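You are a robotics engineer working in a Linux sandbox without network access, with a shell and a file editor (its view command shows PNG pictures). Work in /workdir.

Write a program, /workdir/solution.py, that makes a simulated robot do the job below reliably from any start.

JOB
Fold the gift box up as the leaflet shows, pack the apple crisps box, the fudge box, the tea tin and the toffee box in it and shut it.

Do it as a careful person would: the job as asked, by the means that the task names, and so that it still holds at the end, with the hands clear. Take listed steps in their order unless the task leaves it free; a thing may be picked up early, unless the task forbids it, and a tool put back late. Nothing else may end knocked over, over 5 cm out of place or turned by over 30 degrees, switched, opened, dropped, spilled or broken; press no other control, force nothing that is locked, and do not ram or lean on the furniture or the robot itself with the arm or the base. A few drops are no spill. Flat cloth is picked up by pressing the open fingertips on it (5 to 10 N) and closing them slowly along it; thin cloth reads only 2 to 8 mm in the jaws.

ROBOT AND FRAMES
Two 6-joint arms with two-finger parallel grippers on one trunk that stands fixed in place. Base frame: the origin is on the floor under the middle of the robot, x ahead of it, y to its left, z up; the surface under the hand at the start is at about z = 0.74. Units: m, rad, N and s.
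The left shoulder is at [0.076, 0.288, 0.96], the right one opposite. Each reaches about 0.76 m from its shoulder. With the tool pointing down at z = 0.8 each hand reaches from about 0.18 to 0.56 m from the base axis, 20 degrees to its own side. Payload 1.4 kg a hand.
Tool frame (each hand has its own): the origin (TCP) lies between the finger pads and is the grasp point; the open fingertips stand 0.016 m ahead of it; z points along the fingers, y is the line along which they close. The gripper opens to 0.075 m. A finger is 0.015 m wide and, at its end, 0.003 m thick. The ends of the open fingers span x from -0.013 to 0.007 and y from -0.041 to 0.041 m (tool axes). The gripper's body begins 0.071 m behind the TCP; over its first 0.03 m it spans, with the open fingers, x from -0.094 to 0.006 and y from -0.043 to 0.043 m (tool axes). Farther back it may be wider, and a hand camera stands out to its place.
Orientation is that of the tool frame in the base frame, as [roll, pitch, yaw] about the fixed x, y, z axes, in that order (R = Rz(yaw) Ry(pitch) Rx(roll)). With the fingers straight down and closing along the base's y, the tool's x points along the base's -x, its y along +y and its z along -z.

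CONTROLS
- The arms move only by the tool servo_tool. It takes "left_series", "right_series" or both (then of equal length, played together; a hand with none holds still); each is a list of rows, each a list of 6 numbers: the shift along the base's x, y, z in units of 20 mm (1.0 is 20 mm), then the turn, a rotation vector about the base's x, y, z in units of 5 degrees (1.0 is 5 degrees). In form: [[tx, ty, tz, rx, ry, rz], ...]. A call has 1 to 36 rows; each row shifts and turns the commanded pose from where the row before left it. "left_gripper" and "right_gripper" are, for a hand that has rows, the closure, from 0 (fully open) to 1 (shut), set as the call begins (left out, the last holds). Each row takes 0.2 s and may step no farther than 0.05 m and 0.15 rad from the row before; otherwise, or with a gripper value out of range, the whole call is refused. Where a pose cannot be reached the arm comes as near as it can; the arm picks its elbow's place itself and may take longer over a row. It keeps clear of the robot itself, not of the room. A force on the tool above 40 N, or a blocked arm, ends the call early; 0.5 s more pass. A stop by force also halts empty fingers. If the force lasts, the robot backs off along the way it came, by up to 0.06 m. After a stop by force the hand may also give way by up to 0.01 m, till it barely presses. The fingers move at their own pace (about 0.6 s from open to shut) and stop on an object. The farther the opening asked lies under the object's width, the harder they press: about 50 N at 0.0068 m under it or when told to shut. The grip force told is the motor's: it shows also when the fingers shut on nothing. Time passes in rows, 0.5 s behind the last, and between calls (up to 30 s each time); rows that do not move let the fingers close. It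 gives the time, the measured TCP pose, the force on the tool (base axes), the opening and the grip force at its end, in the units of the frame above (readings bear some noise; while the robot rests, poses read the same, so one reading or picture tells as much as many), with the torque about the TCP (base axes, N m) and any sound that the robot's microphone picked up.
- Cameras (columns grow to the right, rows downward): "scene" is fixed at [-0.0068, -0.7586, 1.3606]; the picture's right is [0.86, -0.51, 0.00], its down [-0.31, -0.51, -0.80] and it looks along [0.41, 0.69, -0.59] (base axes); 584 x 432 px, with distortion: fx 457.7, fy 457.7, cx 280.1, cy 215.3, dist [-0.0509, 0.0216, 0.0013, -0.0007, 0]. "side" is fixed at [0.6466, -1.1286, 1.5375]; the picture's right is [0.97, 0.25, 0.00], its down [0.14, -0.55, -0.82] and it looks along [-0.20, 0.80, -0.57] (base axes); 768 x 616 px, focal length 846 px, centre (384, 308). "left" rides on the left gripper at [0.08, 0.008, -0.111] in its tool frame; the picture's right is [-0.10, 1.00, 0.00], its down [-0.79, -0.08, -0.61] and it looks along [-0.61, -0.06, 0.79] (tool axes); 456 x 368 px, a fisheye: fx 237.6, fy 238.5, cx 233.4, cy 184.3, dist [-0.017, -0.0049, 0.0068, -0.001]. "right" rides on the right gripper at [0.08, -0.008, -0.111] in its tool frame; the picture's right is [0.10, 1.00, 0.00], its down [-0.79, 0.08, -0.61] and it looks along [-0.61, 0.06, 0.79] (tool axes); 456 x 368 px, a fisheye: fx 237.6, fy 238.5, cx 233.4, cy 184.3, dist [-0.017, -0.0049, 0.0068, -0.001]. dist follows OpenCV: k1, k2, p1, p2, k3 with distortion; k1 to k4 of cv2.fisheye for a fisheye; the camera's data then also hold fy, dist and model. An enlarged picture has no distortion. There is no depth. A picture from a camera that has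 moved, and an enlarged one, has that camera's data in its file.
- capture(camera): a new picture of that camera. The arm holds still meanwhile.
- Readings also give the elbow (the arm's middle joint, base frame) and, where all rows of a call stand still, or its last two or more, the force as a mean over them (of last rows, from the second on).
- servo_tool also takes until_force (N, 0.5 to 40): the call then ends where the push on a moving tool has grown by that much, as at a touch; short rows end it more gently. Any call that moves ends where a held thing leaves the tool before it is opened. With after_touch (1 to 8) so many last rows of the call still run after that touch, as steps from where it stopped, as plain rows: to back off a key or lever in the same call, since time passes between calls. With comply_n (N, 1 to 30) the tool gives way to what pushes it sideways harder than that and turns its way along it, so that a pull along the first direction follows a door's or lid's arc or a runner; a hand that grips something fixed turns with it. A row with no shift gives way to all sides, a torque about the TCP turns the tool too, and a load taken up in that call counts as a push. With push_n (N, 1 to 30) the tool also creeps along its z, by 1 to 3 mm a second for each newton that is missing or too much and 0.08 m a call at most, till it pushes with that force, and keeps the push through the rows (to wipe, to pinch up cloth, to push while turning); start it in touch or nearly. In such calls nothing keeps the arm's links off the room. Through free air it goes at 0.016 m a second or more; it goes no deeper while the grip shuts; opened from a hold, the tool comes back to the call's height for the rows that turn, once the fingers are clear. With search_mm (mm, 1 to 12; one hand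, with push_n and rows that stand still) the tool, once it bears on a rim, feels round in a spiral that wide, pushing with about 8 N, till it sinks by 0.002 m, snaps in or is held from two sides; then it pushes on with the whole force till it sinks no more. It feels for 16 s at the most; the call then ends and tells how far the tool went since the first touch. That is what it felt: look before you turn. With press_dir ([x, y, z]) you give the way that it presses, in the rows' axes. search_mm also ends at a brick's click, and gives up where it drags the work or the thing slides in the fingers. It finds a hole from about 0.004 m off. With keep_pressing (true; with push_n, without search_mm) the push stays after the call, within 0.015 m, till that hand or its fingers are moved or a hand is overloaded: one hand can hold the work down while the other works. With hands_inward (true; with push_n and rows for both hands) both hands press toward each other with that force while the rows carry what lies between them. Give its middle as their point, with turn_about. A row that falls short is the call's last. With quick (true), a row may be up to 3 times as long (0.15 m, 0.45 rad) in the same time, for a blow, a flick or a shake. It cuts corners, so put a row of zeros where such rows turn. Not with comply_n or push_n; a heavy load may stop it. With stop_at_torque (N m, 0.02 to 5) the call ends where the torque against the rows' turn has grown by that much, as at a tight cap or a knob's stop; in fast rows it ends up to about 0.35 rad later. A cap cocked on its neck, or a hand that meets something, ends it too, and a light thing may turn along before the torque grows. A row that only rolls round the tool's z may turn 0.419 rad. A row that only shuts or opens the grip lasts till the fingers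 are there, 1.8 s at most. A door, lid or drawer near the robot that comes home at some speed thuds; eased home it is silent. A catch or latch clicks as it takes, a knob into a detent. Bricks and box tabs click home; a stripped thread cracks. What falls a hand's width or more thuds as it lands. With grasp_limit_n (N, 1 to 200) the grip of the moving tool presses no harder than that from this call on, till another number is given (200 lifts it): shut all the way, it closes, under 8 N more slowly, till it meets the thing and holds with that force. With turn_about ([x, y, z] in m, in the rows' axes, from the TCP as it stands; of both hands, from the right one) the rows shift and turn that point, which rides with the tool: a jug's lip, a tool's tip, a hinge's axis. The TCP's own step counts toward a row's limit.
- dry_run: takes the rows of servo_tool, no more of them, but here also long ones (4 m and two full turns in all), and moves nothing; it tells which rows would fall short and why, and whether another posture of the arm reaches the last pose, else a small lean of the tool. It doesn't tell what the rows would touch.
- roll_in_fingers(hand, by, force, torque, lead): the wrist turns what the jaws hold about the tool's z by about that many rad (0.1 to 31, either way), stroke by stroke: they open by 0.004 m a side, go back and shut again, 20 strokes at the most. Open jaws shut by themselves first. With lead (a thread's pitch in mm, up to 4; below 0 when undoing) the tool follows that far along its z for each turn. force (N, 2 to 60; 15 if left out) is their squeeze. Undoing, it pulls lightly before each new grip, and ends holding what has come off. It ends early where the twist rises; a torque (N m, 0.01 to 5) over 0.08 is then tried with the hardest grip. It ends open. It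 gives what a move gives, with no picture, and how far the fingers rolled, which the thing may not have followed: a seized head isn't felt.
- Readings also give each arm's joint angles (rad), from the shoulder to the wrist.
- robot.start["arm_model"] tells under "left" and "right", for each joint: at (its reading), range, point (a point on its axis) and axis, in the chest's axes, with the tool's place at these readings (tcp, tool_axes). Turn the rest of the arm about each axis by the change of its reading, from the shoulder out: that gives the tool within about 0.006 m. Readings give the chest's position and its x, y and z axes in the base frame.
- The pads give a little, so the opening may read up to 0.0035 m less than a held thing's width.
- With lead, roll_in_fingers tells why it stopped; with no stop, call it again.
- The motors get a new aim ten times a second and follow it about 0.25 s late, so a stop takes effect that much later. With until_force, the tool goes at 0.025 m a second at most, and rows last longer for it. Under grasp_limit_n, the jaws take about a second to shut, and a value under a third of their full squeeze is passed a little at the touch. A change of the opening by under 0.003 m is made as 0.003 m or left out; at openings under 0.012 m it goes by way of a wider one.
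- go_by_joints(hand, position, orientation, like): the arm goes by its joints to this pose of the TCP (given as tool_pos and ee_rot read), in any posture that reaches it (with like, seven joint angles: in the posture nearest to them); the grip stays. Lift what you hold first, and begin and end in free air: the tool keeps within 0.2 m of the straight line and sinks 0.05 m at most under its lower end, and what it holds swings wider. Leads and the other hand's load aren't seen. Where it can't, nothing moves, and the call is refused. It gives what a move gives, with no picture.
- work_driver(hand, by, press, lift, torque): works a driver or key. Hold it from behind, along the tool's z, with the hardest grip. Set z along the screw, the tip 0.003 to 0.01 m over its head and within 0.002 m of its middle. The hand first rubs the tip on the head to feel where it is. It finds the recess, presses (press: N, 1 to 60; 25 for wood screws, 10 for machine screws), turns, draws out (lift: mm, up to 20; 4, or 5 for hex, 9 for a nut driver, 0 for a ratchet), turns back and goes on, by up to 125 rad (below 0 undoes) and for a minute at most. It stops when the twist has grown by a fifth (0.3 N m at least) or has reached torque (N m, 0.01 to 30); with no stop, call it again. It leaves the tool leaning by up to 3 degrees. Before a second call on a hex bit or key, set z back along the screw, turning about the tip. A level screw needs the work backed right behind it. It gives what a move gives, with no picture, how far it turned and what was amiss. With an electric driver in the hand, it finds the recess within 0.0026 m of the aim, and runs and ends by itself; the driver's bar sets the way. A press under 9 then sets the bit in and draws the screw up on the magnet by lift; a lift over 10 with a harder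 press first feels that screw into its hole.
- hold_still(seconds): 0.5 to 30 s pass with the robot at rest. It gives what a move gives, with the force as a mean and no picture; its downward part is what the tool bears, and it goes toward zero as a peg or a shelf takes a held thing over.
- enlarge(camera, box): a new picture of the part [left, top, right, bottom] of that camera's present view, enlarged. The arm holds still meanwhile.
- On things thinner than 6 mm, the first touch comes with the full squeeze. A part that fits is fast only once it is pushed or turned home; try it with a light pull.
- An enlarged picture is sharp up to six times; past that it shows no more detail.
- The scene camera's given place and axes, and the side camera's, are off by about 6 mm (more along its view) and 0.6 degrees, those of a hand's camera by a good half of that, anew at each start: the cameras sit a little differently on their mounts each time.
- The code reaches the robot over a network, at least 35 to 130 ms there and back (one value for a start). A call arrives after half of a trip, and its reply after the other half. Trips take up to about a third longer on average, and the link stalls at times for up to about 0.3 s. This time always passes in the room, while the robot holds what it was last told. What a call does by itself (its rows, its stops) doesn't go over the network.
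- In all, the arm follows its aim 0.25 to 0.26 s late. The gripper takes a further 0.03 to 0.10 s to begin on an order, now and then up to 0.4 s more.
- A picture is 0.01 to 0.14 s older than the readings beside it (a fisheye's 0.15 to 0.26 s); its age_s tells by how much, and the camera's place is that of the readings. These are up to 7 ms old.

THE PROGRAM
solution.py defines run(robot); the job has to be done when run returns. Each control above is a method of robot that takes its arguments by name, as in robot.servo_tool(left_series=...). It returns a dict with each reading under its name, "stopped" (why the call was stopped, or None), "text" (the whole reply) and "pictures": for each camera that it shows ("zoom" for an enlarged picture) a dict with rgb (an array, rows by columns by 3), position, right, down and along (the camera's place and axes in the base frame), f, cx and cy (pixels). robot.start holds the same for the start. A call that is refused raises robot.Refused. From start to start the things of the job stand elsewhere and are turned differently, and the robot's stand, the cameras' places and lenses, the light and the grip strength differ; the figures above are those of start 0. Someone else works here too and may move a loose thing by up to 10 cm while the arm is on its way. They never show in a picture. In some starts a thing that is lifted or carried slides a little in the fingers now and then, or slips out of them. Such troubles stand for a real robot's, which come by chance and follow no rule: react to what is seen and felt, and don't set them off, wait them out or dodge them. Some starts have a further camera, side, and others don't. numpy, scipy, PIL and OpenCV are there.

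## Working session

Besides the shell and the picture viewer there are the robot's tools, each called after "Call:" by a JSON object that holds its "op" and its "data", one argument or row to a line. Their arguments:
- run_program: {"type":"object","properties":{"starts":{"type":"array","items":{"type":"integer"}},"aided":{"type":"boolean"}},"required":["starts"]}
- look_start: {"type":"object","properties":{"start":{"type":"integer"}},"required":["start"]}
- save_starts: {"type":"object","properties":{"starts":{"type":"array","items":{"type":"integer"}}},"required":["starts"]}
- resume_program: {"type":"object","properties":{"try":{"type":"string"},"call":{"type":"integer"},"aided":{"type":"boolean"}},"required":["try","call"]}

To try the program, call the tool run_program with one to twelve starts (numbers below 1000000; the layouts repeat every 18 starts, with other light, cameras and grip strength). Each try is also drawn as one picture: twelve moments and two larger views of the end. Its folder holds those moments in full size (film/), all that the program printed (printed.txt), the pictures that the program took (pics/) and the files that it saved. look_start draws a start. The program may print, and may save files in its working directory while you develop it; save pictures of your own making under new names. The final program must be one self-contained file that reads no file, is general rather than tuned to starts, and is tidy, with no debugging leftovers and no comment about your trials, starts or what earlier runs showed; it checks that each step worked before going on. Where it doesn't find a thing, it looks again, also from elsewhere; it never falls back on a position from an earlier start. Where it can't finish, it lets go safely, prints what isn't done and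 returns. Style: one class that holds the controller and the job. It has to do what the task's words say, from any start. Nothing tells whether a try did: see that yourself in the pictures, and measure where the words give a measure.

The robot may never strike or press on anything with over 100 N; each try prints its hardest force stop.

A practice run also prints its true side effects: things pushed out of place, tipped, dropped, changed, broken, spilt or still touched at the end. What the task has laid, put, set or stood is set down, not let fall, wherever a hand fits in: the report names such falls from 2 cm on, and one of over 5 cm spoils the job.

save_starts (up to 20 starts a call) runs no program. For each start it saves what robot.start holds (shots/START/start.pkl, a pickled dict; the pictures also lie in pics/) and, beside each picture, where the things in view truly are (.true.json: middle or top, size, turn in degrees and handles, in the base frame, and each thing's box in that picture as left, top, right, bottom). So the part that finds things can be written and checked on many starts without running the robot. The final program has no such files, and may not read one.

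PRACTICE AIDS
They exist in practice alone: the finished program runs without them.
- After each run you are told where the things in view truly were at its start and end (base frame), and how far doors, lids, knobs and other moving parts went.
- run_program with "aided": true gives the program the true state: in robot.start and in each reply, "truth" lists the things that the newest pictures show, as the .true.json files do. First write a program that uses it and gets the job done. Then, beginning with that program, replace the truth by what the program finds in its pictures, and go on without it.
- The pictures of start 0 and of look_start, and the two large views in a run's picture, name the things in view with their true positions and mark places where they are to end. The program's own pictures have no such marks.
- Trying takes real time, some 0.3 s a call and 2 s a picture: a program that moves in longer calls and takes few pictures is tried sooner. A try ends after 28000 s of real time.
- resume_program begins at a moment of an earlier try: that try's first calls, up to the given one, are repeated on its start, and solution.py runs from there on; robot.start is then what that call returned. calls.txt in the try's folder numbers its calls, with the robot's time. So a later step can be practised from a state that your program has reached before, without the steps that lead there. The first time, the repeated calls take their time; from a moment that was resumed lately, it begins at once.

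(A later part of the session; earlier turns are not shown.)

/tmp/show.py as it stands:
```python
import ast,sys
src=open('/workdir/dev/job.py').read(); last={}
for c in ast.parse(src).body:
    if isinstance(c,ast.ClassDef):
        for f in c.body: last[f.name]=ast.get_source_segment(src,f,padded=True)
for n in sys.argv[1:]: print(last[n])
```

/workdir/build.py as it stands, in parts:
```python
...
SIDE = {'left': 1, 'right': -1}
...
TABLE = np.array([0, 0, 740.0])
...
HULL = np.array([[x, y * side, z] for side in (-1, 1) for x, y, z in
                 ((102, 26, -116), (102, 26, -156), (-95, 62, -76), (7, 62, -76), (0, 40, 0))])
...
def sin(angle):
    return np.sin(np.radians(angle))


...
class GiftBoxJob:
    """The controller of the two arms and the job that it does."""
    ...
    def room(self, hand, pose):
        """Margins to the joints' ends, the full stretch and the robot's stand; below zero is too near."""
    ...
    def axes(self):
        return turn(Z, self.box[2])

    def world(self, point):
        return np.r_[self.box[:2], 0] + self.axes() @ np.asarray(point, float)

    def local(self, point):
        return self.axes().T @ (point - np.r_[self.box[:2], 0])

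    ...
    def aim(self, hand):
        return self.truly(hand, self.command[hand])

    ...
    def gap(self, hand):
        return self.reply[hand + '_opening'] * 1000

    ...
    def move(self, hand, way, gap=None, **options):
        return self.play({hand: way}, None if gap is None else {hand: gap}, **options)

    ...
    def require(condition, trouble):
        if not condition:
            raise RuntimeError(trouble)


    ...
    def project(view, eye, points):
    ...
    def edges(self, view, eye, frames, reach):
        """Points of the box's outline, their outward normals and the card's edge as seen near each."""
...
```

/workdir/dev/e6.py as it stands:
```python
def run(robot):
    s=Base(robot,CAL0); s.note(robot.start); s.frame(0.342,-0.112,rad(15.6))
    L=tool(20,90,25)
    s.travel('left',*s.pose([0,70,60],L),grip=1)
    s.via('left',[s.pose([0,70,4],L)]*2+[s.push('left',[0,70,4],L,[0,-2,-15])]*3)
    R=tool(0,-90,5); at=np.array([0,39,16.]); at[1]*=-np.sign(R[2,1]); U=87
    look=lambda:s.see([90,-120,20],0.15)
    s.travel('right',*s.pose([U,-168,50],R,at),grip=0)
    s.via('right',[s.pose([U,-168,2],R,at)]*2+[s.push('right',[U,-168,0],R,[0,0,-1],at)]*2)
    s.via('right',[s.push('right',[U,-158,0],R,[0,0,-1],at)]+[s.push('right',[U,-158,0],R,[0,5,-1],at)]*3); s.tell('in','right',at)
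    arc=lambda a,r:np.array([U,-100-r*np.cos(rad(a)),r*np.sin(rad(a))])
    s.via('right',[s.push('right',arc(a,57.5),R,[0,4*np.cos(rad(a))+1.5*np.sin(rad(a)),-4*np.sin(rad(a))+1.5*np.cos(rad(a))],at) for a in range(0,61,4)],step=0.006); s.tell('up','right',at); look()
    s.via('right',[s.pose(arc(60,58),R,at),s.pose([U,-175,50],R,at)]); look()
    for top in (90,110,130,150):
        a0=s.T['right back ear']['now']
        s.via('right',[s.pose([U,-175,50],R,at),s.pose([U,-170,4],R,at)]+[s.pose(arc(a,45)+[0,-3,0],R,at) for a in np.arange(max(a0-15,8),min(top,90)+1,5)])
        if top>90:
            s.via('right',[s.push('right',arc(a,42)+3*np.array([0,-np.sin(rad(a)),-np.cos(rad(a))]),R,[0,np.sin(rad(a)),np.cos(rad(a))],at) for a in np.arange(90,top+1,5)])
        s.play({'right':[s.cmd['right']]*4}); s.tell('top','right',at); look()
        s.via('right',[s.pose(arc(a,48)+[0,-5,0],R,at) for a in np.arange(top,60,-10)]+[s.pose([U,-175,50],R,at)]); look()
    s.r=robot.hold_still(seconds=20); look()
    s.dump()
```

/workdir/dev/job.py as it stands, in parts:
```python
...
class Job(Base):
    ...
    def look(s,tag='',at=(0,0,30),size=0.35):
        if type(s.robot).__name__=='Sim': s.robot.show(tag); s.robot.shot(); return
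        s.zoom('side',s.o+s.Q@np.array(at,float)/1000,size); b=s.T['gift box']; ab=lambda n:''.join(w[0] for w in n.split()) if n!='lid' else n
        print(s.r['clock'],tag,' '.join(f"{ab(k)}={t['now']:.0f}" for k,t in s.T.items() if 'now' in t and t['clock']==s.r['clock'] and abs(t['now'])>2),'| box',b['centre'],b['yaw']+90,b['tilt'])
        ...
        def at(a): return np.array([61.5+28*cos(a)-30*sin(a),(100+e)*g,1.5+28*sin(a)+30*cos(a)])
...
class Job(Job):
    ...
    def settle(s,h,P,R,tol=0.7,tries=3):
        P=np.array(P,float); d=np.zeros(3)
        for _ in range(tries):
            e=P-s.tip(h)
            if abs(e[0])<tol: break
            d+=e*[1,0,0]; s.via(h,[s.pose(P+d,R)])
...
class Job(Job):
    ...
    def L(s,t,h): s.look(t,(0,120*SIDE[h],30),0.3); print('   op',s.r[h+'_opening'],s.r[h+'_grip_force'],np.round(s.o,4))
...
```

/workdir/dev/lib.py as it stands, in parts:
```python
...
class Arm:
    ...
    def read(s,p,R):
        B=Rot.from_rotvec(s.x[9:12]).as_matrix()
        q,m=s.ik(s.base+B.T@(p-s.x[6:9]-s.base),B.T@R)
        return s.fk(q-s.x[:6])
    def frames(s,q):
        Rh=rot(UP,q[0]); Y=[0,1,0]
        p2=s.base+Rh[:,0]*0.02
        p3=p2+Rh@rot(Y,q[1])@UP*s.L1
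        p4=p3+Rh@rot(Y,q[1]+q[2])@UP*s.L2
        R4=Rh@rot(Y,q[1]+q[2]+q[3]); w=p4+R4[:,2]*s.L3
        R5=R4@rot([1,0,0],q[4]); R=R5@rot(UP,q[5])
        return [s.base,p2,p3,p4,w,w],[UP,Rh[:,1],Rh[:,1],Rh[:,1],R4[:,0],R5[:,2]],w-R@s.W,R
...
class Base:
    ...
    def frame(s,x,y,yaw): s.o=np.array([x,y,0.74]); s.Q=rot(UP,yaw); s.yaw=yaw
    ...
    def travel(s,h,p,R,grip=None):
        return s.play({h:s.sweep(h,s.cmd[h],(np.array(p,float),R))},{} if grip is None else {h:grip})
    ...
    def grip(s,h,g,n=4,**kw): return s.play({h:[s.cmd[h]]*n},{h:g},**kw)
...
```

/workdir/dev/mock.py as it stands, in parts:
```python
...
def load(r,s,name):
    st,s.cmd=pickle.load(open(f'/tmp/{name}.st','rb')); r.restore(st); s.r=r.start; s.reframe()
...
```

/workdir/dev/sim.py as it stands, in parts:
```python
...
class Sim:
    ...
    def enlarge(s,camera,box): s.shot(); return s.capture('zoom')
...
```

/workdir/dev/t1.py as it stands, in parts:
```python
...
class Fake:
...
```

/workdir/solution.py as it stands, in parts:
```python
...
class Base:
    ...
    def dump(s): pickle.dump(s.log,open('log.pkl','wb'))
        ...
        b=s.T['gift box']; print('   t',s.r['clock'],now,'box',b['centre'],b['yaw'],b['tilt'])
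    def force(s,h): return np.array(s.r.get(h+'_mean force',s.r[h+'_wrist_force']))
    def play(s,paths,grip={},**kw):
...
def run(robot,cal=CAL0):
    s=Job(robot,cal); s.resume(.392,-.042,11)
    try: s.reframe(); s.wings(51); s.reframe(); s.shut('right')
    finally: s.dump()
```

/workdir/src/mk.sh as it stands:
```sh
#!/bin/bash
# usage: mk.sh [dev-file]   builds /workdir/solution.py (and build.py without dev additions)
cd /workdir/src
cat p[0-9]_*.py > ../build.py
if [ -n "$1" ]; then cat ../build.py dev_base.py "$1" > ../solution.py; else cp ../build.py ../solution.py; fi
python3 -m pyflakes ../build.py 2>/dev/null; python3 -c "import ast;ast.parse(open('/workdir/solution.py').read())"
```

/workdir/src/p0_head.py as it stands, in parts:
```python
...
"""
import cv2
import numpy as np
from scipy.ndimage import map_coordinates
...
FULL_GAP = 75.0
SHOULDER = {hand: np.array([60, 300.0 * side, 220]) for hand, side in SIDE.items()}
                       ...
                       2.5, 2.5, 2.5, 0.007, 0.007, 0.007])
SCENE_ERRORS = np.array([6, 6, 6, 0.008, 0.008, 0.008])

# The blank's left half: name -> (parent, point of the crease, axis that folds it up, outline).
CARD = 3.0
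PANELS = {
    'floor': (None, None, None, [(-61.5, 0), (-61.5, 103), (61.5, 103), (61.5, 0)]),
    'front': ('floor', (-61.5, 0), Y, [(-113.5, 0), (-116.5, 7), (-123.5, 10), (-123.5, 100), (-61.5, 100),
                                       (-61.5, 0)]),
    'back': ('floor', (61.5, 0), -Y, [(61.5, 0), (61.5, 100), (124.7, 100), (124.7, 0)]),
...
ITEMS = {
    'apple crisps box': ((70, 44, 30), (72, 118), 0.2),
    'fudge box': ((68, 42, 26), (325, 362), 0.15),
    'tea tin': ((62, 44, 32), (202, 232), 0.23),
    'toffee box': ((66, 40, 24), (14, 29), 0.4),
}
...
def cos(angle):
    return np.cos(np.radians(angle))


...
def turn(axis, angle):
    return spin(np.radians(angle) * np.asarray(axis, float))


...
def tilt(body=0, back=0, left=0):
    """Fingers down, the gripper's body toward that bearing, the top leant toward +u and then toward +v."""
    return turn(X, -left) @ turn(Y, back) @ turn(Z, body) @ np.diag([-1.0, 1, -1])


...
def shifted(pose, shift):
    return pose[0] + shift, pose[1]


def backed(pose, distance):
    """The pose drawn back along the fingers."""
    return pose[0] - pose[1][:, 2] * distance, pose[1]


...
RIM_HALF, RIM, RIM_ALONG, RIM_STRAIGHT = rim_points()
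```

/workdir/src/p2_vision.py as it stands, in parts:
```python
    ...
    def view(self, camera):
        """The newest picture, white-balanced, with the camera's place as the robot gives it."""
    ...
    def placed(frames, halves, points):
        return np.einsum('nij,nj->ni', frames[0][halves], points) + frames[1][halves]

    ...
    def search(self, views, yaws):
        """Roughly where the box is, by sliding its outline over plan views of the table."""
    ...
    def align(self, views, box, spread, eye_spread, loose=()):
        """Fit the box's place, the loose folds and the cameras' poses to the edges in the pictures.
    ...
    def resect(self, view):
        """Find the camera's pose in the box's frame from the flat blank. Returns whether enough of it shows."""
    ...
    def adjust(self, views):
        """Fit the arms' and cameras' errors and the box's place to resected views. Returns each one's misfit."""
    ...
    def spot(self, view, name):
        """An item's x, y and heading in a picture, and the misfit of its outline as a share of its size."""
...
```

```bash
cd /workdir && sed -n 1,12p dev/job.py; python3 /tmp/show.py pry steer overfold ear_pose take_ear swing leave_ear tuck_ear; for n in 23 24 25; do echo "--e$n"; done; grep -l "take_ear" dev/e*.py
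```

```text
def sin(a): return np.sin(rad(a))
def cos(a): return np.cos(rad(a))
MID=np.array([0,0,16.]); OTHER={'left':'right','right':'left'}; SIDE={'left':1,'right':-1}
def tilt(body,back=0,side=0):
    """body side toward azimuth body; top leaned toward the lid by back, then toward +v by side (deg)"""
    return rot([1,0,0],rad(-side))@rot([0,1,0],rad(back))@down(rad(body))
def pad(R,toward,gap=75):
    """tip of the finger that lies toward a direction"""
    return np.array([0,np.sign(R[:,1]@toward)*gap/2,16])
class Job(Base):
    def resume(s,x,y,yaw):
        s.frame(x,y,rad(yaw)); s.note(s.robot.start)
    def pry(s,h,edge,out,body,top=30,N=15,span=73,side=0,again=False):
        out=np.array(out,float); ax=np.cross(out,UP); R=lambda a:rot(ax,rad(a))@tilt(body,0,side); far=lambda w:pad(R(0),-out,w); near=lambda w:pad(R(0),out,w)
        P=np.r_[edge,3]-span*out; L=lambda a,w,f,n:s.push2(h,P,R(a),far(w),[(-f*UP,far(w)),(-n*UP,near(w))]); w=span-2
        s.above(h,P,R(-2.3),far(75),grip=0,clear=30)
        s.via(h,[s.pose(P+5*UP,R(-2.3),far(75))]+[L(-2.3,75,13*f,12*f) for f in(.2,.5,1,1)],step=0.015); s.tell('down',h,near(75))
        s.play({h:[L(-2.3,w,13,12)]*3},{h:1},grasp_limit_n=N); print('open',s.r[h+'_opening'],s.r[h+'_grip_force'])
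        if not top: return P,R,far
        s.via(h,[L(a,w,21,-1) for a in np.linspace(-2,top,int(top/4)+2)]); print('open',s.r[h+'_opening']); s.look('pry',P+40*out,0.2)
        s.grip(h,0,n=1); s.via(h,[s.pose(P+2*UP,R(top),far(75)),s.pose(P+40*UP,R(top),far(75))],step=0.02); s.look('free',P+40*out,0.2)
    def steer(s,h,way,k=1,grip=None,tries=1,tol=4):
        """way: (tip, orientation, point of the tool, expected force); the force is scaled until the tip gets to the end"""
        for i in range(tries):
            s.via(h,[s.push(h,p,R,k*np.array(F),at) for p,R,at,F in way+way[-1:]],step=0.015,grip=grip); way=way[-1:]; p,R,at,F=way[0]
            q,Q=s.push(h,p,R,F,at); D=s.Q.T@(q+Q@at/1000-s.o)*1000-p; lag=(p-s.tip(h,at))@unit(F)
            k=float(np.clip(k+lag/(D@unit(F)),0.6*k,1.5*k)); print('   steer',np.round(p),s.tip(h,at),'lag %.1f k %.2f'%(lag,k),np.round(s.Q.T@s.force(h),1))
            if lag<tol: break
        return k
    def overfold(s,h,V,M=0.25,r=45,body=95,side=-15,gap=28):
        """the near fingertip lays the upright front wall over on the base"""
        out=np.array([-1.,0,0]); H=np.array([-61.5,V,1.5]); e=lambda a:out*cos(a)+UP*sin(a); R=tilt(body,-10,side); t=pad(R,out,gap)
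        W=lambda a:(H+r*e(a)+2*e(a-90),R,t,M*1000/r*e(a+90))
        s.via(h,[s.push(h,H+z*e(80)+2*out,tilt(90+(body-90)*z/r,-10*z/r,side*z/r),[4,0,0],t) for z in(5,15,25,35,r)],grip=1-gap/75,step=0.012); s.tell('risen',h,t); s.look('risen',(-40,V,40),0.3); k=1
        for A in(np.arange(88,121,8),np.arange(128,169,8)):
            k=s.steer(h,[W(a) for a in A],k,tries=2,tol=8); s.look('fold',(-40,V,40),0.3)
        p,Q,t,F=W(176); s.via(h,[s.push(h,p,Q,k*F-4*UP,t)]*3); s.tell('flat',h,t); s.look('flat',(-40,V,40),0.3)
        s.via(h,[s.push(h,p,Q,F*k*max(0,(a-95)/81),t) for a in range(170,79,-10) for p,Q,t,F in[W(a)]]+[s.pose(H+18*out+50*UP,R,t),s.pose(H+22*out+90*UP,R,t)],step=0.02); s.look('free',(-40,V,40),0.3)
    def ear_pose(s,h,a,lean,d=0,r=34,e=35):
        return np.array([61.5+r*cos(a)-e*sin(a),(100+d)*SIDE[h],1.5+r*sin(a)+e*cos(a)]),tilt(0,back=lean)
    def take_ear(s,h,a,lean,ear=82):
        d=35*cos(ear); P,R=s.ear_pose(h,a,lean,d); s.above(h,P-R[:,2]*25,R,grip=0.45,clear=30)
        s.via(h,[s.pose(P,R)]*2+[s.pose(*s.ear_pose(h,a,lean,d/3))],step=0.015); s.grip(h,1,n=4,grasp_limit_n=200); s.held[h]=(a,lean)
    def swing(s,h,a1,press=4,M=0.25):
        a0,l0=s.held[h]; A=s.arm[h]; path=[]
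        for a,f in [(a,4) for a in np.linspace(a0,a1,int(abs(a1-a0)/4)+2)]+[(a1,f) for f in np.linspace(4,press,3)]:
            P,R=s.ear_pose(h,a,l0-(a-a0)); q=A.ik(*s.pose(P,R))[0]; J=A.jac(q,MID/1000); t=(M-f*(61.5-P[0])/1000)*(a1>a0)*(f<=4)
            path.append(A.fk(q+(J[:3].T@(-f*UP)-J[3:].T@s.Q[:,1]*t)/A.K))
        s.via(h,path,step=0.015); s.held[h]=(a1,l0-(a1-a0))
    def leave_ear(s,h):
        P,R=s.ear_pose(h,*s.held[h]); s.via(h,[s.pose(P,R)]*2,step=0.02); s.grip(h,0.6,n=1); s.via(h,[s.pose(P-R[:,2]*45+10*UP,R),s.pose(P-R[:,2]*55+50*UP,R)],step=0.02)
    def tuck_ear(s,h,a0=-45,e=38,z=46,lean=22):
        g=SIDE[h]; R=tilt(-90*g,side=lean*g); at=lambda gap:pad(R,[1,0,0],gap)+[-9,0,0]
        W=lambda a,gap,f=1.0:s.push(h,[-65+e*sin(a)-4*cos(a)*(a<90),g*(100+e*cos(a)),z],R,f*np.array([cos(a),-g*sin(a),0])*(a<125),at(gap))
        P=s.Q.T@(W(a0,45,0)[0]-s.o)*1000; s.above(h,P,R,at=np.zeros(3),grip=0.4,clear=45)
        s.via(h,[W(a0,45,0)]*2+[W(a,45) for a in np.arange(a0+10,106,10)],step=0.015); s.look('swept')
        s.via(h,[W(120,34),W(130,34)],grip=1-34/75); s.look('130')
        s.via(h,[W(150,18),W(178,3),W(178,3)],grip=1,grasp_limit_n=200); s.look('shut'); print(s.r[h+'_opening'])
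        p,Q=W(130,34,0); s.via(h,[(p,Q),(p+0.02*UP,Q),(p+0.05*UP,Q)],grip=1-34/75,step=0.015); s.look('free')
--e23
--e24
--e25
dev/e26.py
dev/e31.py
dev/e45.py
dev/e46.py
```

```bash
cd /workdir && cat > dev/t5.py <<'EOF'
from t1 import *
j=GiftBoxJob(Fake(pickle.load(open('shots/0/start.pkl','rb'))))
def grasp(hand,x,y,hd,H):
    opts=sorted((abs(a)/45+(d/20)**2+(b/12)**2,f,d,a,b) for f in(0,180) for d in(0,-15,15,-28,28) for a in range(-48,49,8) for b in(0,-10,10,-20,20,-28,28))
    for c,f,d,a,b in opts:
        R=turn(Z,hd+f+d)@tilt(0,a,b); p=np.array([x,y,9+abs(sin(b))*37])
        if (p+HULL[:,:]@R.T)[[0,1,2,3,5,6,7,8],2].min()>14 and min(j.room(hand,(p,R)).min(),j.room(hand,(p+45*Z,R)).min())>0: return round(c,1),d,a,b
bad=0;tot=0
for k in range(18):
    for i,(x,y,hd) in enumerate(L[k][1]):
        hand='left' if i<2 else 'right'; r=np.hypot(x*1000-60,y*1000-300*SIDE[hand])
        g=grasp(hand,x*1000,y*1000,hd,30)
        if g is None or g[0]>0.9:
            rel=(hd-np.degrees(np.arctan2(y*1000-300*SIDE[hand],x*1000-60))+90)%180-90
            print(k,i,round(r),round(rel),g,'fail share over yaw',np.mean([grasp(hand,x*1000,y*1000,h,30) is None for h in range(0,180,30)]).round(2))
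EOF
python3 dev/t5.py
```

```text
3 3 626 -70 (2.1, 15, -40, -10) fail share over yaw 0.0
4 3 677 36 (3.7, 0, -40, 20) fail share over yaw 0.0
9 2 655 -28 (1.6, 0, -40, -10) fail share over yaw 0.0
10 3 704 -30 (3.8, 0, -48, -20) fail share over yaw 0.0
```

```bash
cd /workdir && cat > src/p3_survey.py <<'EOF'

    # ---------------------------------------------------------------- getting about and looking round

    @staticmethod
    def raised(pose, height):
        """The pose, lifted till all of the hand is above that height."""
        return shifted(pose, Z * max(0, height - (pose[0] + HULL @ pose[1].T)[:, 2].min()))

    def approach(self, hand, pose, gap=None, height=90):
        """Go up, across above the height, and down to a pose in free air."""
        self.travel(hand, self.raised(self.aim(hand), height), self.raised(pose, height), pose, gap=gap)

    def rest(self, hand, height=90):
        self.approach(hand, (np.array([310, 370 * SIDE[hand], 190.0]), tilt()), height=height)

    def survey(self):
        """Find the blank, calibrate both arms and the cameras against it, and find the items."""
        self.box = self.search([self.view(camera) for camera in self.reply['pictures']], np.arange(-48, 49, 3))
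        for hand in SIDE:
            self.rest(hand)
        for _ in range(3):
            views = []
            for hand, side in SIDE.items():
                for body, back, left, height, u in CALIBRATION_POSES:
                    tool = tilt(body * side, back, left * side)
                    target = np.clip(self.world([u, 0, 0]), [0, -80, 0], [440, 80, 0])
                    tip = np.maximum(target + tool[:, 2] * height / tool[2, 2], [270, -np.inf, 0])
                    self.travel(hand, (tip, tool), gap=FULL_GAP)
                    views.append(self.look(hand))
                self.rest(hand)
            views = [view for view in views + [self.look('scene')] if self.resect(view)]
            if len(views) > 18 and np.percentile(self.adjust(views), 85) < 4.5:
                break
            self.box = self.search([self.look(camera) for camera in ('scene', *SIDE)], np.arange(-60, 61, 3))
        else:
            raise RuntimeError('the blank was not found')
        self.first_place = self.box.copy()
        for name in ITEMS:
            if self.sight(name, views) > 0.1:
                self.scout(name)

    def locate(self, *cameras, loose=()):
        """Find the box anew, and the angles of the loose folds, from where these cameras now are."""
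        views = [self.look(camera) for camera in cameras]
        fit = self.align(views, self.box, [10, 10, 4], [1, 0.003], loose)
        if fit[3] < 150 * len(views) ** 0.5:
            views += [self.look(camera) for camera in ('scene', *SIDE) if camera not in cameras]
            starts = self.box, self.search(views, self.box[2] + np.arange(-30, 31, 3))
            fit = max((self.align(views, start, [10, 10, 4], [1, 0.003], loose) for start in starts),
                      key=lambda trial: trial[3])
            self.require(fit[3] > 80, 'the box was lost from view')
        self.box, self.folds = fit[:2]

    def sight(self, name, views):
        """Note where an item shows best in these pictures. Returns the misfit."""
        place, misfit = min((self.spot(view, name) for view in views), key=lambda found: found[1])
        if misfit < 0.14:
            self.items[name] = place
        return misfit

    def scout(self, name):
        """Look for an item all over the table, from one place after another."""
        views = [self.look('scene')]
        for hand, side in SIDE.items():
            for x, y, body, back, left in ((330, 380, 0, 0, 0), (450, 380, 0, -30, 0), (360, 280, -75, -10, 25)):
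                if self.sight(name, views) > 0.08:
                    pose = np.array([x, y * side, 230.0]), tilt(body * side, back, left * side)
                    self.approach(hand, pose, FULL_GAP)
                    views.append(self.look(hand))
            self.rest(hand)
        self.require(self.sight(name, views) < 0.14, 'the %s was not found' % name)
EOF
cat > src/p4_items.py <<'EOF'

    # ---------------------------------------------------------------- the items

    def hand_for(self, name):
        place = np.r_[self.items[name][:2], 0]
        return 'left' if place[1] + self.local(place)[1] > 0 else 'right'

    def grasp(self, hand, name):
        """The most upright pose in reach that has the jaws round an item's long sides, and how awkward it is."""
        x, y, heading = self.items[name]
        inward = np.degrees(np.arctan2(y - SHOULDER[hand][1], x)) - 30 * SIDE[hand]
        options = sorted((abs(back) / 45 + (twist / 20) ** 2 + (left / 12) ** 2
                          + 0.05 * (1 - cos(heading + flip - inward)), flip + twist, back, left)
                         for flip in (0, 180) for twist in (0, -15, 15, -28, 28)
                         for back in range(-48, 49, 8) for left in (0, -10, 10, -20, 20, -28, 28))
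        for cost, twist, back, left in options:
            tip = np.array([x, y, max(9, ITEMS[name][0][2] - 16 - 18 * abs(sin(left)))])
            pose = tip, turn(Z, heading + twist) @ tilt(0, back, left)
            clear = (tip + HULL @ pose[1].T)[HULL[:, 2] < 0, 2].min() > 14
            if clear and min(self.room(hand, shifted(pose, Z * lift)).min() for lift in (0, 50)) > 0:
                return pose, cost
        raise RuntimeError('the %s is out of reach' % name)

    def pick(self, hand, name):
        """Close in on an item by sight and grip it. Returns the hand's pose in the item's frame."""
        near = False
        for _ in range(12):
            expected = self.items[name]
            self.approach(hand, backed(self.grasp(hand, name)[0], 45 if near else 120), FULL_GAP, height=45)
            misfit = self.sight(name, [self.look(hand)])
            if not near and misfit > 0.14:
                self.scout(name)
            if not (near and misfit < 0.08 and np.linalg.norm((self.items[name] - expected)[:2]) < 15):
                near = misfit < 0.1
                continue
            pose = self.grasp(hand, name)[0]
            self.move(hand, [backed(pose, 35)] * 2)
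            self.settle(hand, pose)
            self.grip(hand, 0, rows=7, squeeze=ITEM_SQUEEZE)
            if self.holds(hand, name) and self.sight(name, [self.look(hand)]) < 0.14:
                tip, tool = self.pose(hand)
                heading = turn(Z, self.items[name][2])
                offset = heading.T @ (tip - np.r_[self.items[name][:2], 0])
                if abs(offset[0]) < 15 and offset[2] < pose[0][2] + 8:
                    return offset * [1, 0, 1], heading.T @ tool
            self.grip(hand, FULL_GAP)
            self.move(hand, [backed(pose, 60)])
            near = False
        raise RuntimeError('the %s could not be picked up' % name)

    def holds(self, hand, name):
        return -5 < self.gap(hand) - ITEMS[name][0][1] < 13

    def park(self, name):
        """Set an item down at the side, clear of the folding and easy to take again."""
        for _ in range(4):
            hand = self.hand_for(name)
            if abs(self.items[name][1]) > 420 and self.grasp(hand, name)[1] < 0.3:
                return
            offset, tool = self.pick(hand, name)
            rim = self.placed(self.frames(self.box, self.folds), RIM_HALF, RIM)[:, :2]
            others = np.array([place[:2] for other, place in self.items.items() if other != name])
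            options = []
            for x in np.arange(max(300, self.first_place[0] - 60), 521, 15):
                for y, heading in itertools.product((445, 475), (-55, -30, 0, 125, 150, 180)):
                    place = np.array([x, y * SIDE[hand], heading * SIDE[hand]])
                    pose = np.r_[place[:2], 0] + turn(Z, place[2]) @ offset, turn(Z, place[2]) @ tool
                    space = min(np.linalg.norm(rim - place[:2], axis=1).min() + 30,
                                np.linalg.norm(others - place[:2], axis=1).min(), 105)
                    strain = max(0, -self.room(hand, pose).min())
                    options.append((x / 50 + y / 100 - space + 300 * strain + cos(2 * heading), place, pose))
            _, place, pose = min(options, key=lambda option: option[0])
            self.travel(hand, shifted(self.pose(hand), Z * 45), shifted(pose, Z * 45))
            if self.holds(hand, name):
                self.move(hand, [shifted(pose, Z * 10), shifted(pose, -Z), shifted(pose, -Z)])
                self.grip(hand, FULL_GAP)
                self.items[name] = place
            self.travel(hand, backed(self.aim(hand), 110), gap=FULL_GAP)
            if self.sight(name, [self.look(hand)]) > 0.1:
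                self.scout(name)
        self.require(abs(self.items[name][1]) > 400, 'the %s could not be set aside' % name)

    def clear_table(self):
        for hand, side in SIDE.items():
            names = [name for name in ITEMS if self.hand_for(name) == hand]
            for name in sorted(names, key=lambda name: np.linalg.norm(self.items[name][:2] - [400, 450 * side])):
                self.park(name)
            self.rest(hand)
EOF
python3 - <<'EOF'
p='/workdir/src/p0_head.py'; s=open(p).read()
s=s.replace("import cv2\n","import itertools\n\nimport cv2\n")
s=s.replace('''SCENE_ERRORS = np.array([6, 6, 6, 0.008, 0.008, 0.008])
''','''SCENE_ERRORS = np.array([6, 6, 6, 0.008, 0.008, 0.008])
# From where the left hand looks at the blank to calibrate itself: the angles of tilt(), height, and u aimed at.
CALIBRATION_POSES = (
    (55, -20, 30, 100, 40), (45, 5, 10, 150, 60), (20, -25, 35, 160, 90), (0, -30, -10, 160, 120),
    (0, 5, 0, 100, 40), (-20, 0, 50, 120, 40), (-40, -40, 10, 120, 130), (-60, 12, 28, 100, 20),
    (-70, -15, 0, 170, 80), (-85, 10, 45, 100, 20), (-95, -35, 30, 150, 110), (-110, -10, 10, 110, 40),
)
''')
s=s.replace("CUBE = ","ITEM_SQUEEZE = 8\nCUBE = ")
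open(p,'w').write(s)
EOF
grep -n "def note\|def zoom\|def snap\|def look" -A8 dev/lib.py dev/job.py | head -70; cat dev/mk.sh
```

```text
dev/lib.py:140:    def note(s,r):
dev/lib.py-141-        s.r={**s.r,**r}
dev/lib.py-142-        for t in r.get('truth') or []: s.T[t['name'].replace('gift box ','')]=dict(t,clock=s.r['clock'])
dev/lib.py:143:    def snap(s,cam):
dev/lib.py-144-        s.note(s.robot.capture(camera=cam)); return s.r['pictures'][cam]
dev/lib.py:145:    def zoom(s,cam,P,size):
dev/lib.py-146-        if cam not in s.cams: s.cams[cam]=s.snap(cam)
dev/lib.py-147-        c=s.cams[cam]
dev/lib.py-148-        d=np.array(P)-c['position']; z=d@c['along']; H,W=c['rgb'].shape[:2]
dev/lib.py-149-        x=c['cx']+c['f']*(d@c['right'])/z; y=c['cy']+c['f']*(d@c['down'])/z; w=c['f']*size/z/2; hh=w*H/W
dev/lib.py-150-        s.note(s.robot.enlarge(camera=cam,box=[int(max(0,x-w)),int(max(0,y-hh)),int(min(W,x+w)),int(min(H,y+hh))])); return s.r['pictures']['zoom']
dev/lib.py-151-    def park(s,h):
dev/lib.py-152-        return np.array([0.22,0.45*s.arm[h].sg,0.98]),down(0.6*s.arm[h].sg)
dev/lib.py-153-CAL0={'right':[*rad([-0.25,0.33,0.89,1.38,-0.94,1.51]),0.01116,-0.00166,-0.00012,*rad([-0.02,-0.61,-0.25])]+[0]*6,
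--
dev/job.py:15:    def look(s,tag='',at=(0,0,30),size=0.35):
dev/job.py-16-        if type(s.robot).__name__=='Sim': s.robot.show(tag); s.robot.shot(); return
dev/job.py-17-        s.zoom('side',s.o+s.Q@np.array(at,float)/1000,size); b=s.T['gift box']; ab=lambda n:''.join(w[0] for w in n.split()) if n!='lid' else n
dev/job.py-18-        print(s.r['clock'],tag,' '.join(f"{ab(k)}={t['now']:.0f}" for k,t in s.T.items() if 'now' in t and t['clock']==s.r['clock'] and abs(t['now'])>2),'| box',b['centre'],b['yaw']+90,b['tilt'])
dev/job.py-19-    def reframe(s):
dev/job.py-20-        if type(s.robot).__name__=='Sim': s.note(s.robot.read())
dev/job.py-21-        else: s.zoom('side',s.o,0.3)
dev/job.py-22-        b=s.T['gift box']; s.frame(*b['centre'][:2],rad(b['yaw']+90))
dev/job.py-23-    def above(s,h,tip,R,at=MID,clear=60,grip=None):
#!/bin/bash
# mk.sh eN [run call]  -> solution.py ; with run+call, embeds the commanded poses at that call as CMD
cd /workdir
python3 - "$2" "$3" > /tmp/cmd.py <<'EOF2'
import sys,pickle
run,call=sys.argv[1:3]
if run:
    t=[float(l.split()[1]) for l in open(f'runs/{run}/calls.txt') if l.split()[0]==call][0]
    L=[l for l in pickle.load(open(f'runs/{run}/log.pkl','rb')) if l['r']['clock']<=t+0.06]
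    print('CMD=',{h:(v[0].tolist(),v[1].tolist()) for h,v in L[-1]['cmd'].items()})
else: print('CMD={}')
EOF2
cat dev/lib.py /tmp/cmd.py dev/job.py dev/$1.py > solution.py; python3 -m py_compile solution.py
```

```bash
cd /workdir && cat > src/dev_base.py <<'EOF'


# ======================================================================== DEV ONLY
import pickle, base64, traceback
STATE = None  # STATE_HERE


class Counter:
    def __init__(s, robot, n=0):
        s._r, s.n, s.start, s.Refused, s.log = robot, n, robot.start, robot.Refused, []

    def __getattr__(s, name):
        def call(**k):
            s.n += 1
            try:
                r = getattr(s._r, name)(**k)
            except s.Refused as e:
                print('  !! refused', s.n, name, str(e)[:200])
                raise
            if r.get('stopped') or 'out of reach' in r['text']:
                print('  !! call', s.n, name, r.get('stopped'), [l[:260] for l in r['text'].split('\n') if 'out of reach' in l][:1])
            s.log.append((s.n, name, {a: b for a, b in r.items() if a != 'pictures'}))
            return r
        return call


KEEP = 'errors scene_error command adrift box first_place folds items ears done gauge cams'.split()


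class Dev(GiftBoxJob):
    verbose = True

    def __init__(s, robot):
        st = pickle.loads(base64.b64decode(STATE)) if STATE else {}
        super().__init__(Counter(robot, st.pop('n', 0)))
        s.gauge = None
        s.cams = {c: {k: (v.shape if k == 'rgb' else v) for k, v in p.items()} for c, p in robot.start['pictures'].items()}
        s.__dict__.update(st)

    def mark(s, tag):
        print('== %s  call %d  t=%.0f' % (tag, s.robot.n, s.reply['clock']))
        pickle.dump(dict({k: getattr(s, k) for k in KEEP}, n=s.robot.n), open('state_%d.pkl' % s.robot.n, 'wb'))
        pickle.dump(s.robot.log, open('log.pkl', 'wb'))

    def truth(s, r=None):
        return {t['name'].replace('gift box ', ''): t for t in (r or s.reply).get('truth') or []}

    def true_box(s, T):
        b = T['gift box']
        p = np.array([b['centre'][0] * 1000, b['centre'][1] * 1000, (b['yaw'] + 270) % 360 - 180])
        if s.gauge is None:
            s.gauge = p.copy(), s.box.copy()
        a, e = s.gauge
        return np.r_[e[:2] + turn(Z, e[2] - a[2])[:2, :2] @ (p - a)[:2], p[2] + e[2] - a[2]]

    def angles(s, T):
        ab = lambda n: ''.join(w[0] for w in n.split()) if n != 'lid' else n
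        return ' '.join('%s=%.0f' % (ab(k), t['now']) for k, t in T.items() if 'now' in t and abs(t['now']) > 1.5)

    def peek(s, tag='', at=(0, 0, 30), size=400):
        cam = 'side' if 'side' in s.cams else 'scene'
        c = s.cams[cam]
        d = (s.world(at) + TABLE) / 1000 - c['position']
        z = d @ c['along']
        H, W = c['rgb'][:2]
        x, y, w = c['cx'] + c['f'] * (d @ c['right']) / z, c['cy'] + c['f'] * (d @ c['down']) / z, c['f'] * size / 2000 / z
        r = s.robot.enlarge(camera=cam, box=[int(max(0, x - w)), int(max(0, y - w * H / W)), int(min(W, x + w)), int(min(H, y + w * H / W))])
        T = s.truth(r)
        print('  [%d] %s: %s' % (s.robot.n, tag, s.angles(T)), *(['| true-est', np.round(s.true_box(T) - s.box, 1), 'tilt', T['gift box']['tilt']] if 'gift box' in T else []),
              'gaps %.1f %.1f' % (s.gap('left'), s.gap('right')))

    def tell(s, tag, hand, part=(0, 0, 0)):
        print('    %s %s tip' % (tag, hand[0]), np.round(s.tip(hand, part), 1), 'F', np.round(s.axes().T @ s.reply[hand + '_wrist_force'], 1), 'gap %.1f' % s.gap(hand))

    def adjust(s, views):
        m = super().adjust(views)
        print('  adjust', len(views), np.round(s.box, 1), np.round(m, 1))
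        return m

    def align(s, views, box, spread, eye_spread, loose=()):
        f = super().align(views, box, spread, eye_spread, loose)
        if spread[0] > 1:
            sd = np.sqrt(np.diag(f[4]))
            print('  [%d] align' % s.robot.n, ''.join(v['camera'][0] for v in views), 'n', f[3], np.round(f[0], 1), 'moved', np.round(f[0] - s.box, 1), 'sd', np.round(sd[:3], 1),
                  ' '.join('%s=%.0f(%.0f)' % (k if type(k) is str else k[0] + '%+d' % k[1], f[1][k], e) for k, e in zip(loose, sd[3:])))
            for v, e in zip(views, f[2]):
                im = np.ascontiguousarray(v['rgb'].copy())
                fr = s.frames(f[0], f[1])
                for pts, col in ((s.project(v, e, s.placed(fr, RIM_HALF, RIM))[::2], (255, 0, 255)), (s.edges(v, e, fr, 3)[3], (0, 255, 0))):
                    for q in pts:
                        if abs(q).max() < 2000:
                            cv2.circle(im, (int(q[0] + .5), int(q[1] + .5)), 0, col, -1)
                cv2.imwrite('fit_%03d_%s.png' % (s.robot.n, v['camera']), im[..., ::-1])
            pickle.dump(([{k: x for k, x in v.items() if k not in ('colour', 'light', 'tint')} for v in views], s.box, s.folds, loose), open('views_%03d.pkl' % s.robot.n, 'wb'))
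            T = s.truth()
            if 'gift box' in T:
                print('       true-est', np.round(s.true_box(T) - f[0], 1), s.angles(T))
        return f

    def sight(s, name, views):
        m = super().sight(name, views)
        T = s.truth().get(name)
        print('  [%d] sight %s misfit %.3f' % (s.robot.n, name, m), np.round(s.items.get(name, 0)), *(['true', T['centre'], T['yaw'], T['tilt']] if T else []), 'gaps %.1f %.1f' % (s.gap('left'), s.gap('right')))
        return m

    def go(s, *steps):
        try:
            for step in steps:
                name, *args = (step,) if type(step) is str else step
                getattr(s, name)(*args)
                s.mark(step)
        except Exception:
            print(traceback.format_exc()[-900:])
            pickle.dump(s.robot.log, open('log.pkl', 'wb'))
            s.peek('failed')

EOF
cat > src/mk.sh <<'EOF'
#!/bin/bash
# usage: mk.sh                     -> final solution.py
#        mk.sh "steps" [run call]  -> dev solution.py running these steps (python tuple text), optionally from a saved state
cd /workdir
cat src/p[0-9]*_*.py > build.py
python3 - "$@" <<'PY'
import sys,base64,ast,re
s=open('build.py').read(); a=sys.argv[1:]
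if a:
    d=open('src/dev_base.py').read()
    if len(a)>1: d=d.replace('STATE = None','STATE = %r'%base64.b64encode(open(f'runs/{a[1]}/state_{a[2]}.pkl','rb').read()))
    s=re.sub(r'^(\s*)#D ',r'\1',s,flags=re.M)
    s+=d+open('src/dev_more.py').read()+'\n\ndef run(robot):\n    Dev(robot).go(%s)\n'%a[0]
else: s=re.sub(r'^\s*#D .*\n','',s,flags=re.M)
ast.parse(s); open('solution.py','w').write(s)
PY
python3 -m pyflakes build.py 2>/dev/null
EOF
chmod +x src/mk.sh; : > src/dev_more.py; src/mk.sh "'survey','clear_table'"; head -5 runs/086*/calls.txt; ls runs/086*; python3 -c "import pyflakes"
```

```text
1 1.6 s servo_tool
2 4.0 s servo_tool
3 6.6 s servo_tool
4 10.0 s servo_tool
5 13.2 s servo_tool
calls.txt
film
film.png
log.pkl
pics
printed.txt
solution.pyTraceback (most recent call last):
  File "<string>", line 1, in <module>
    import pyflakes
ModuleNotFoundError: No module named 'pyflakes'
```

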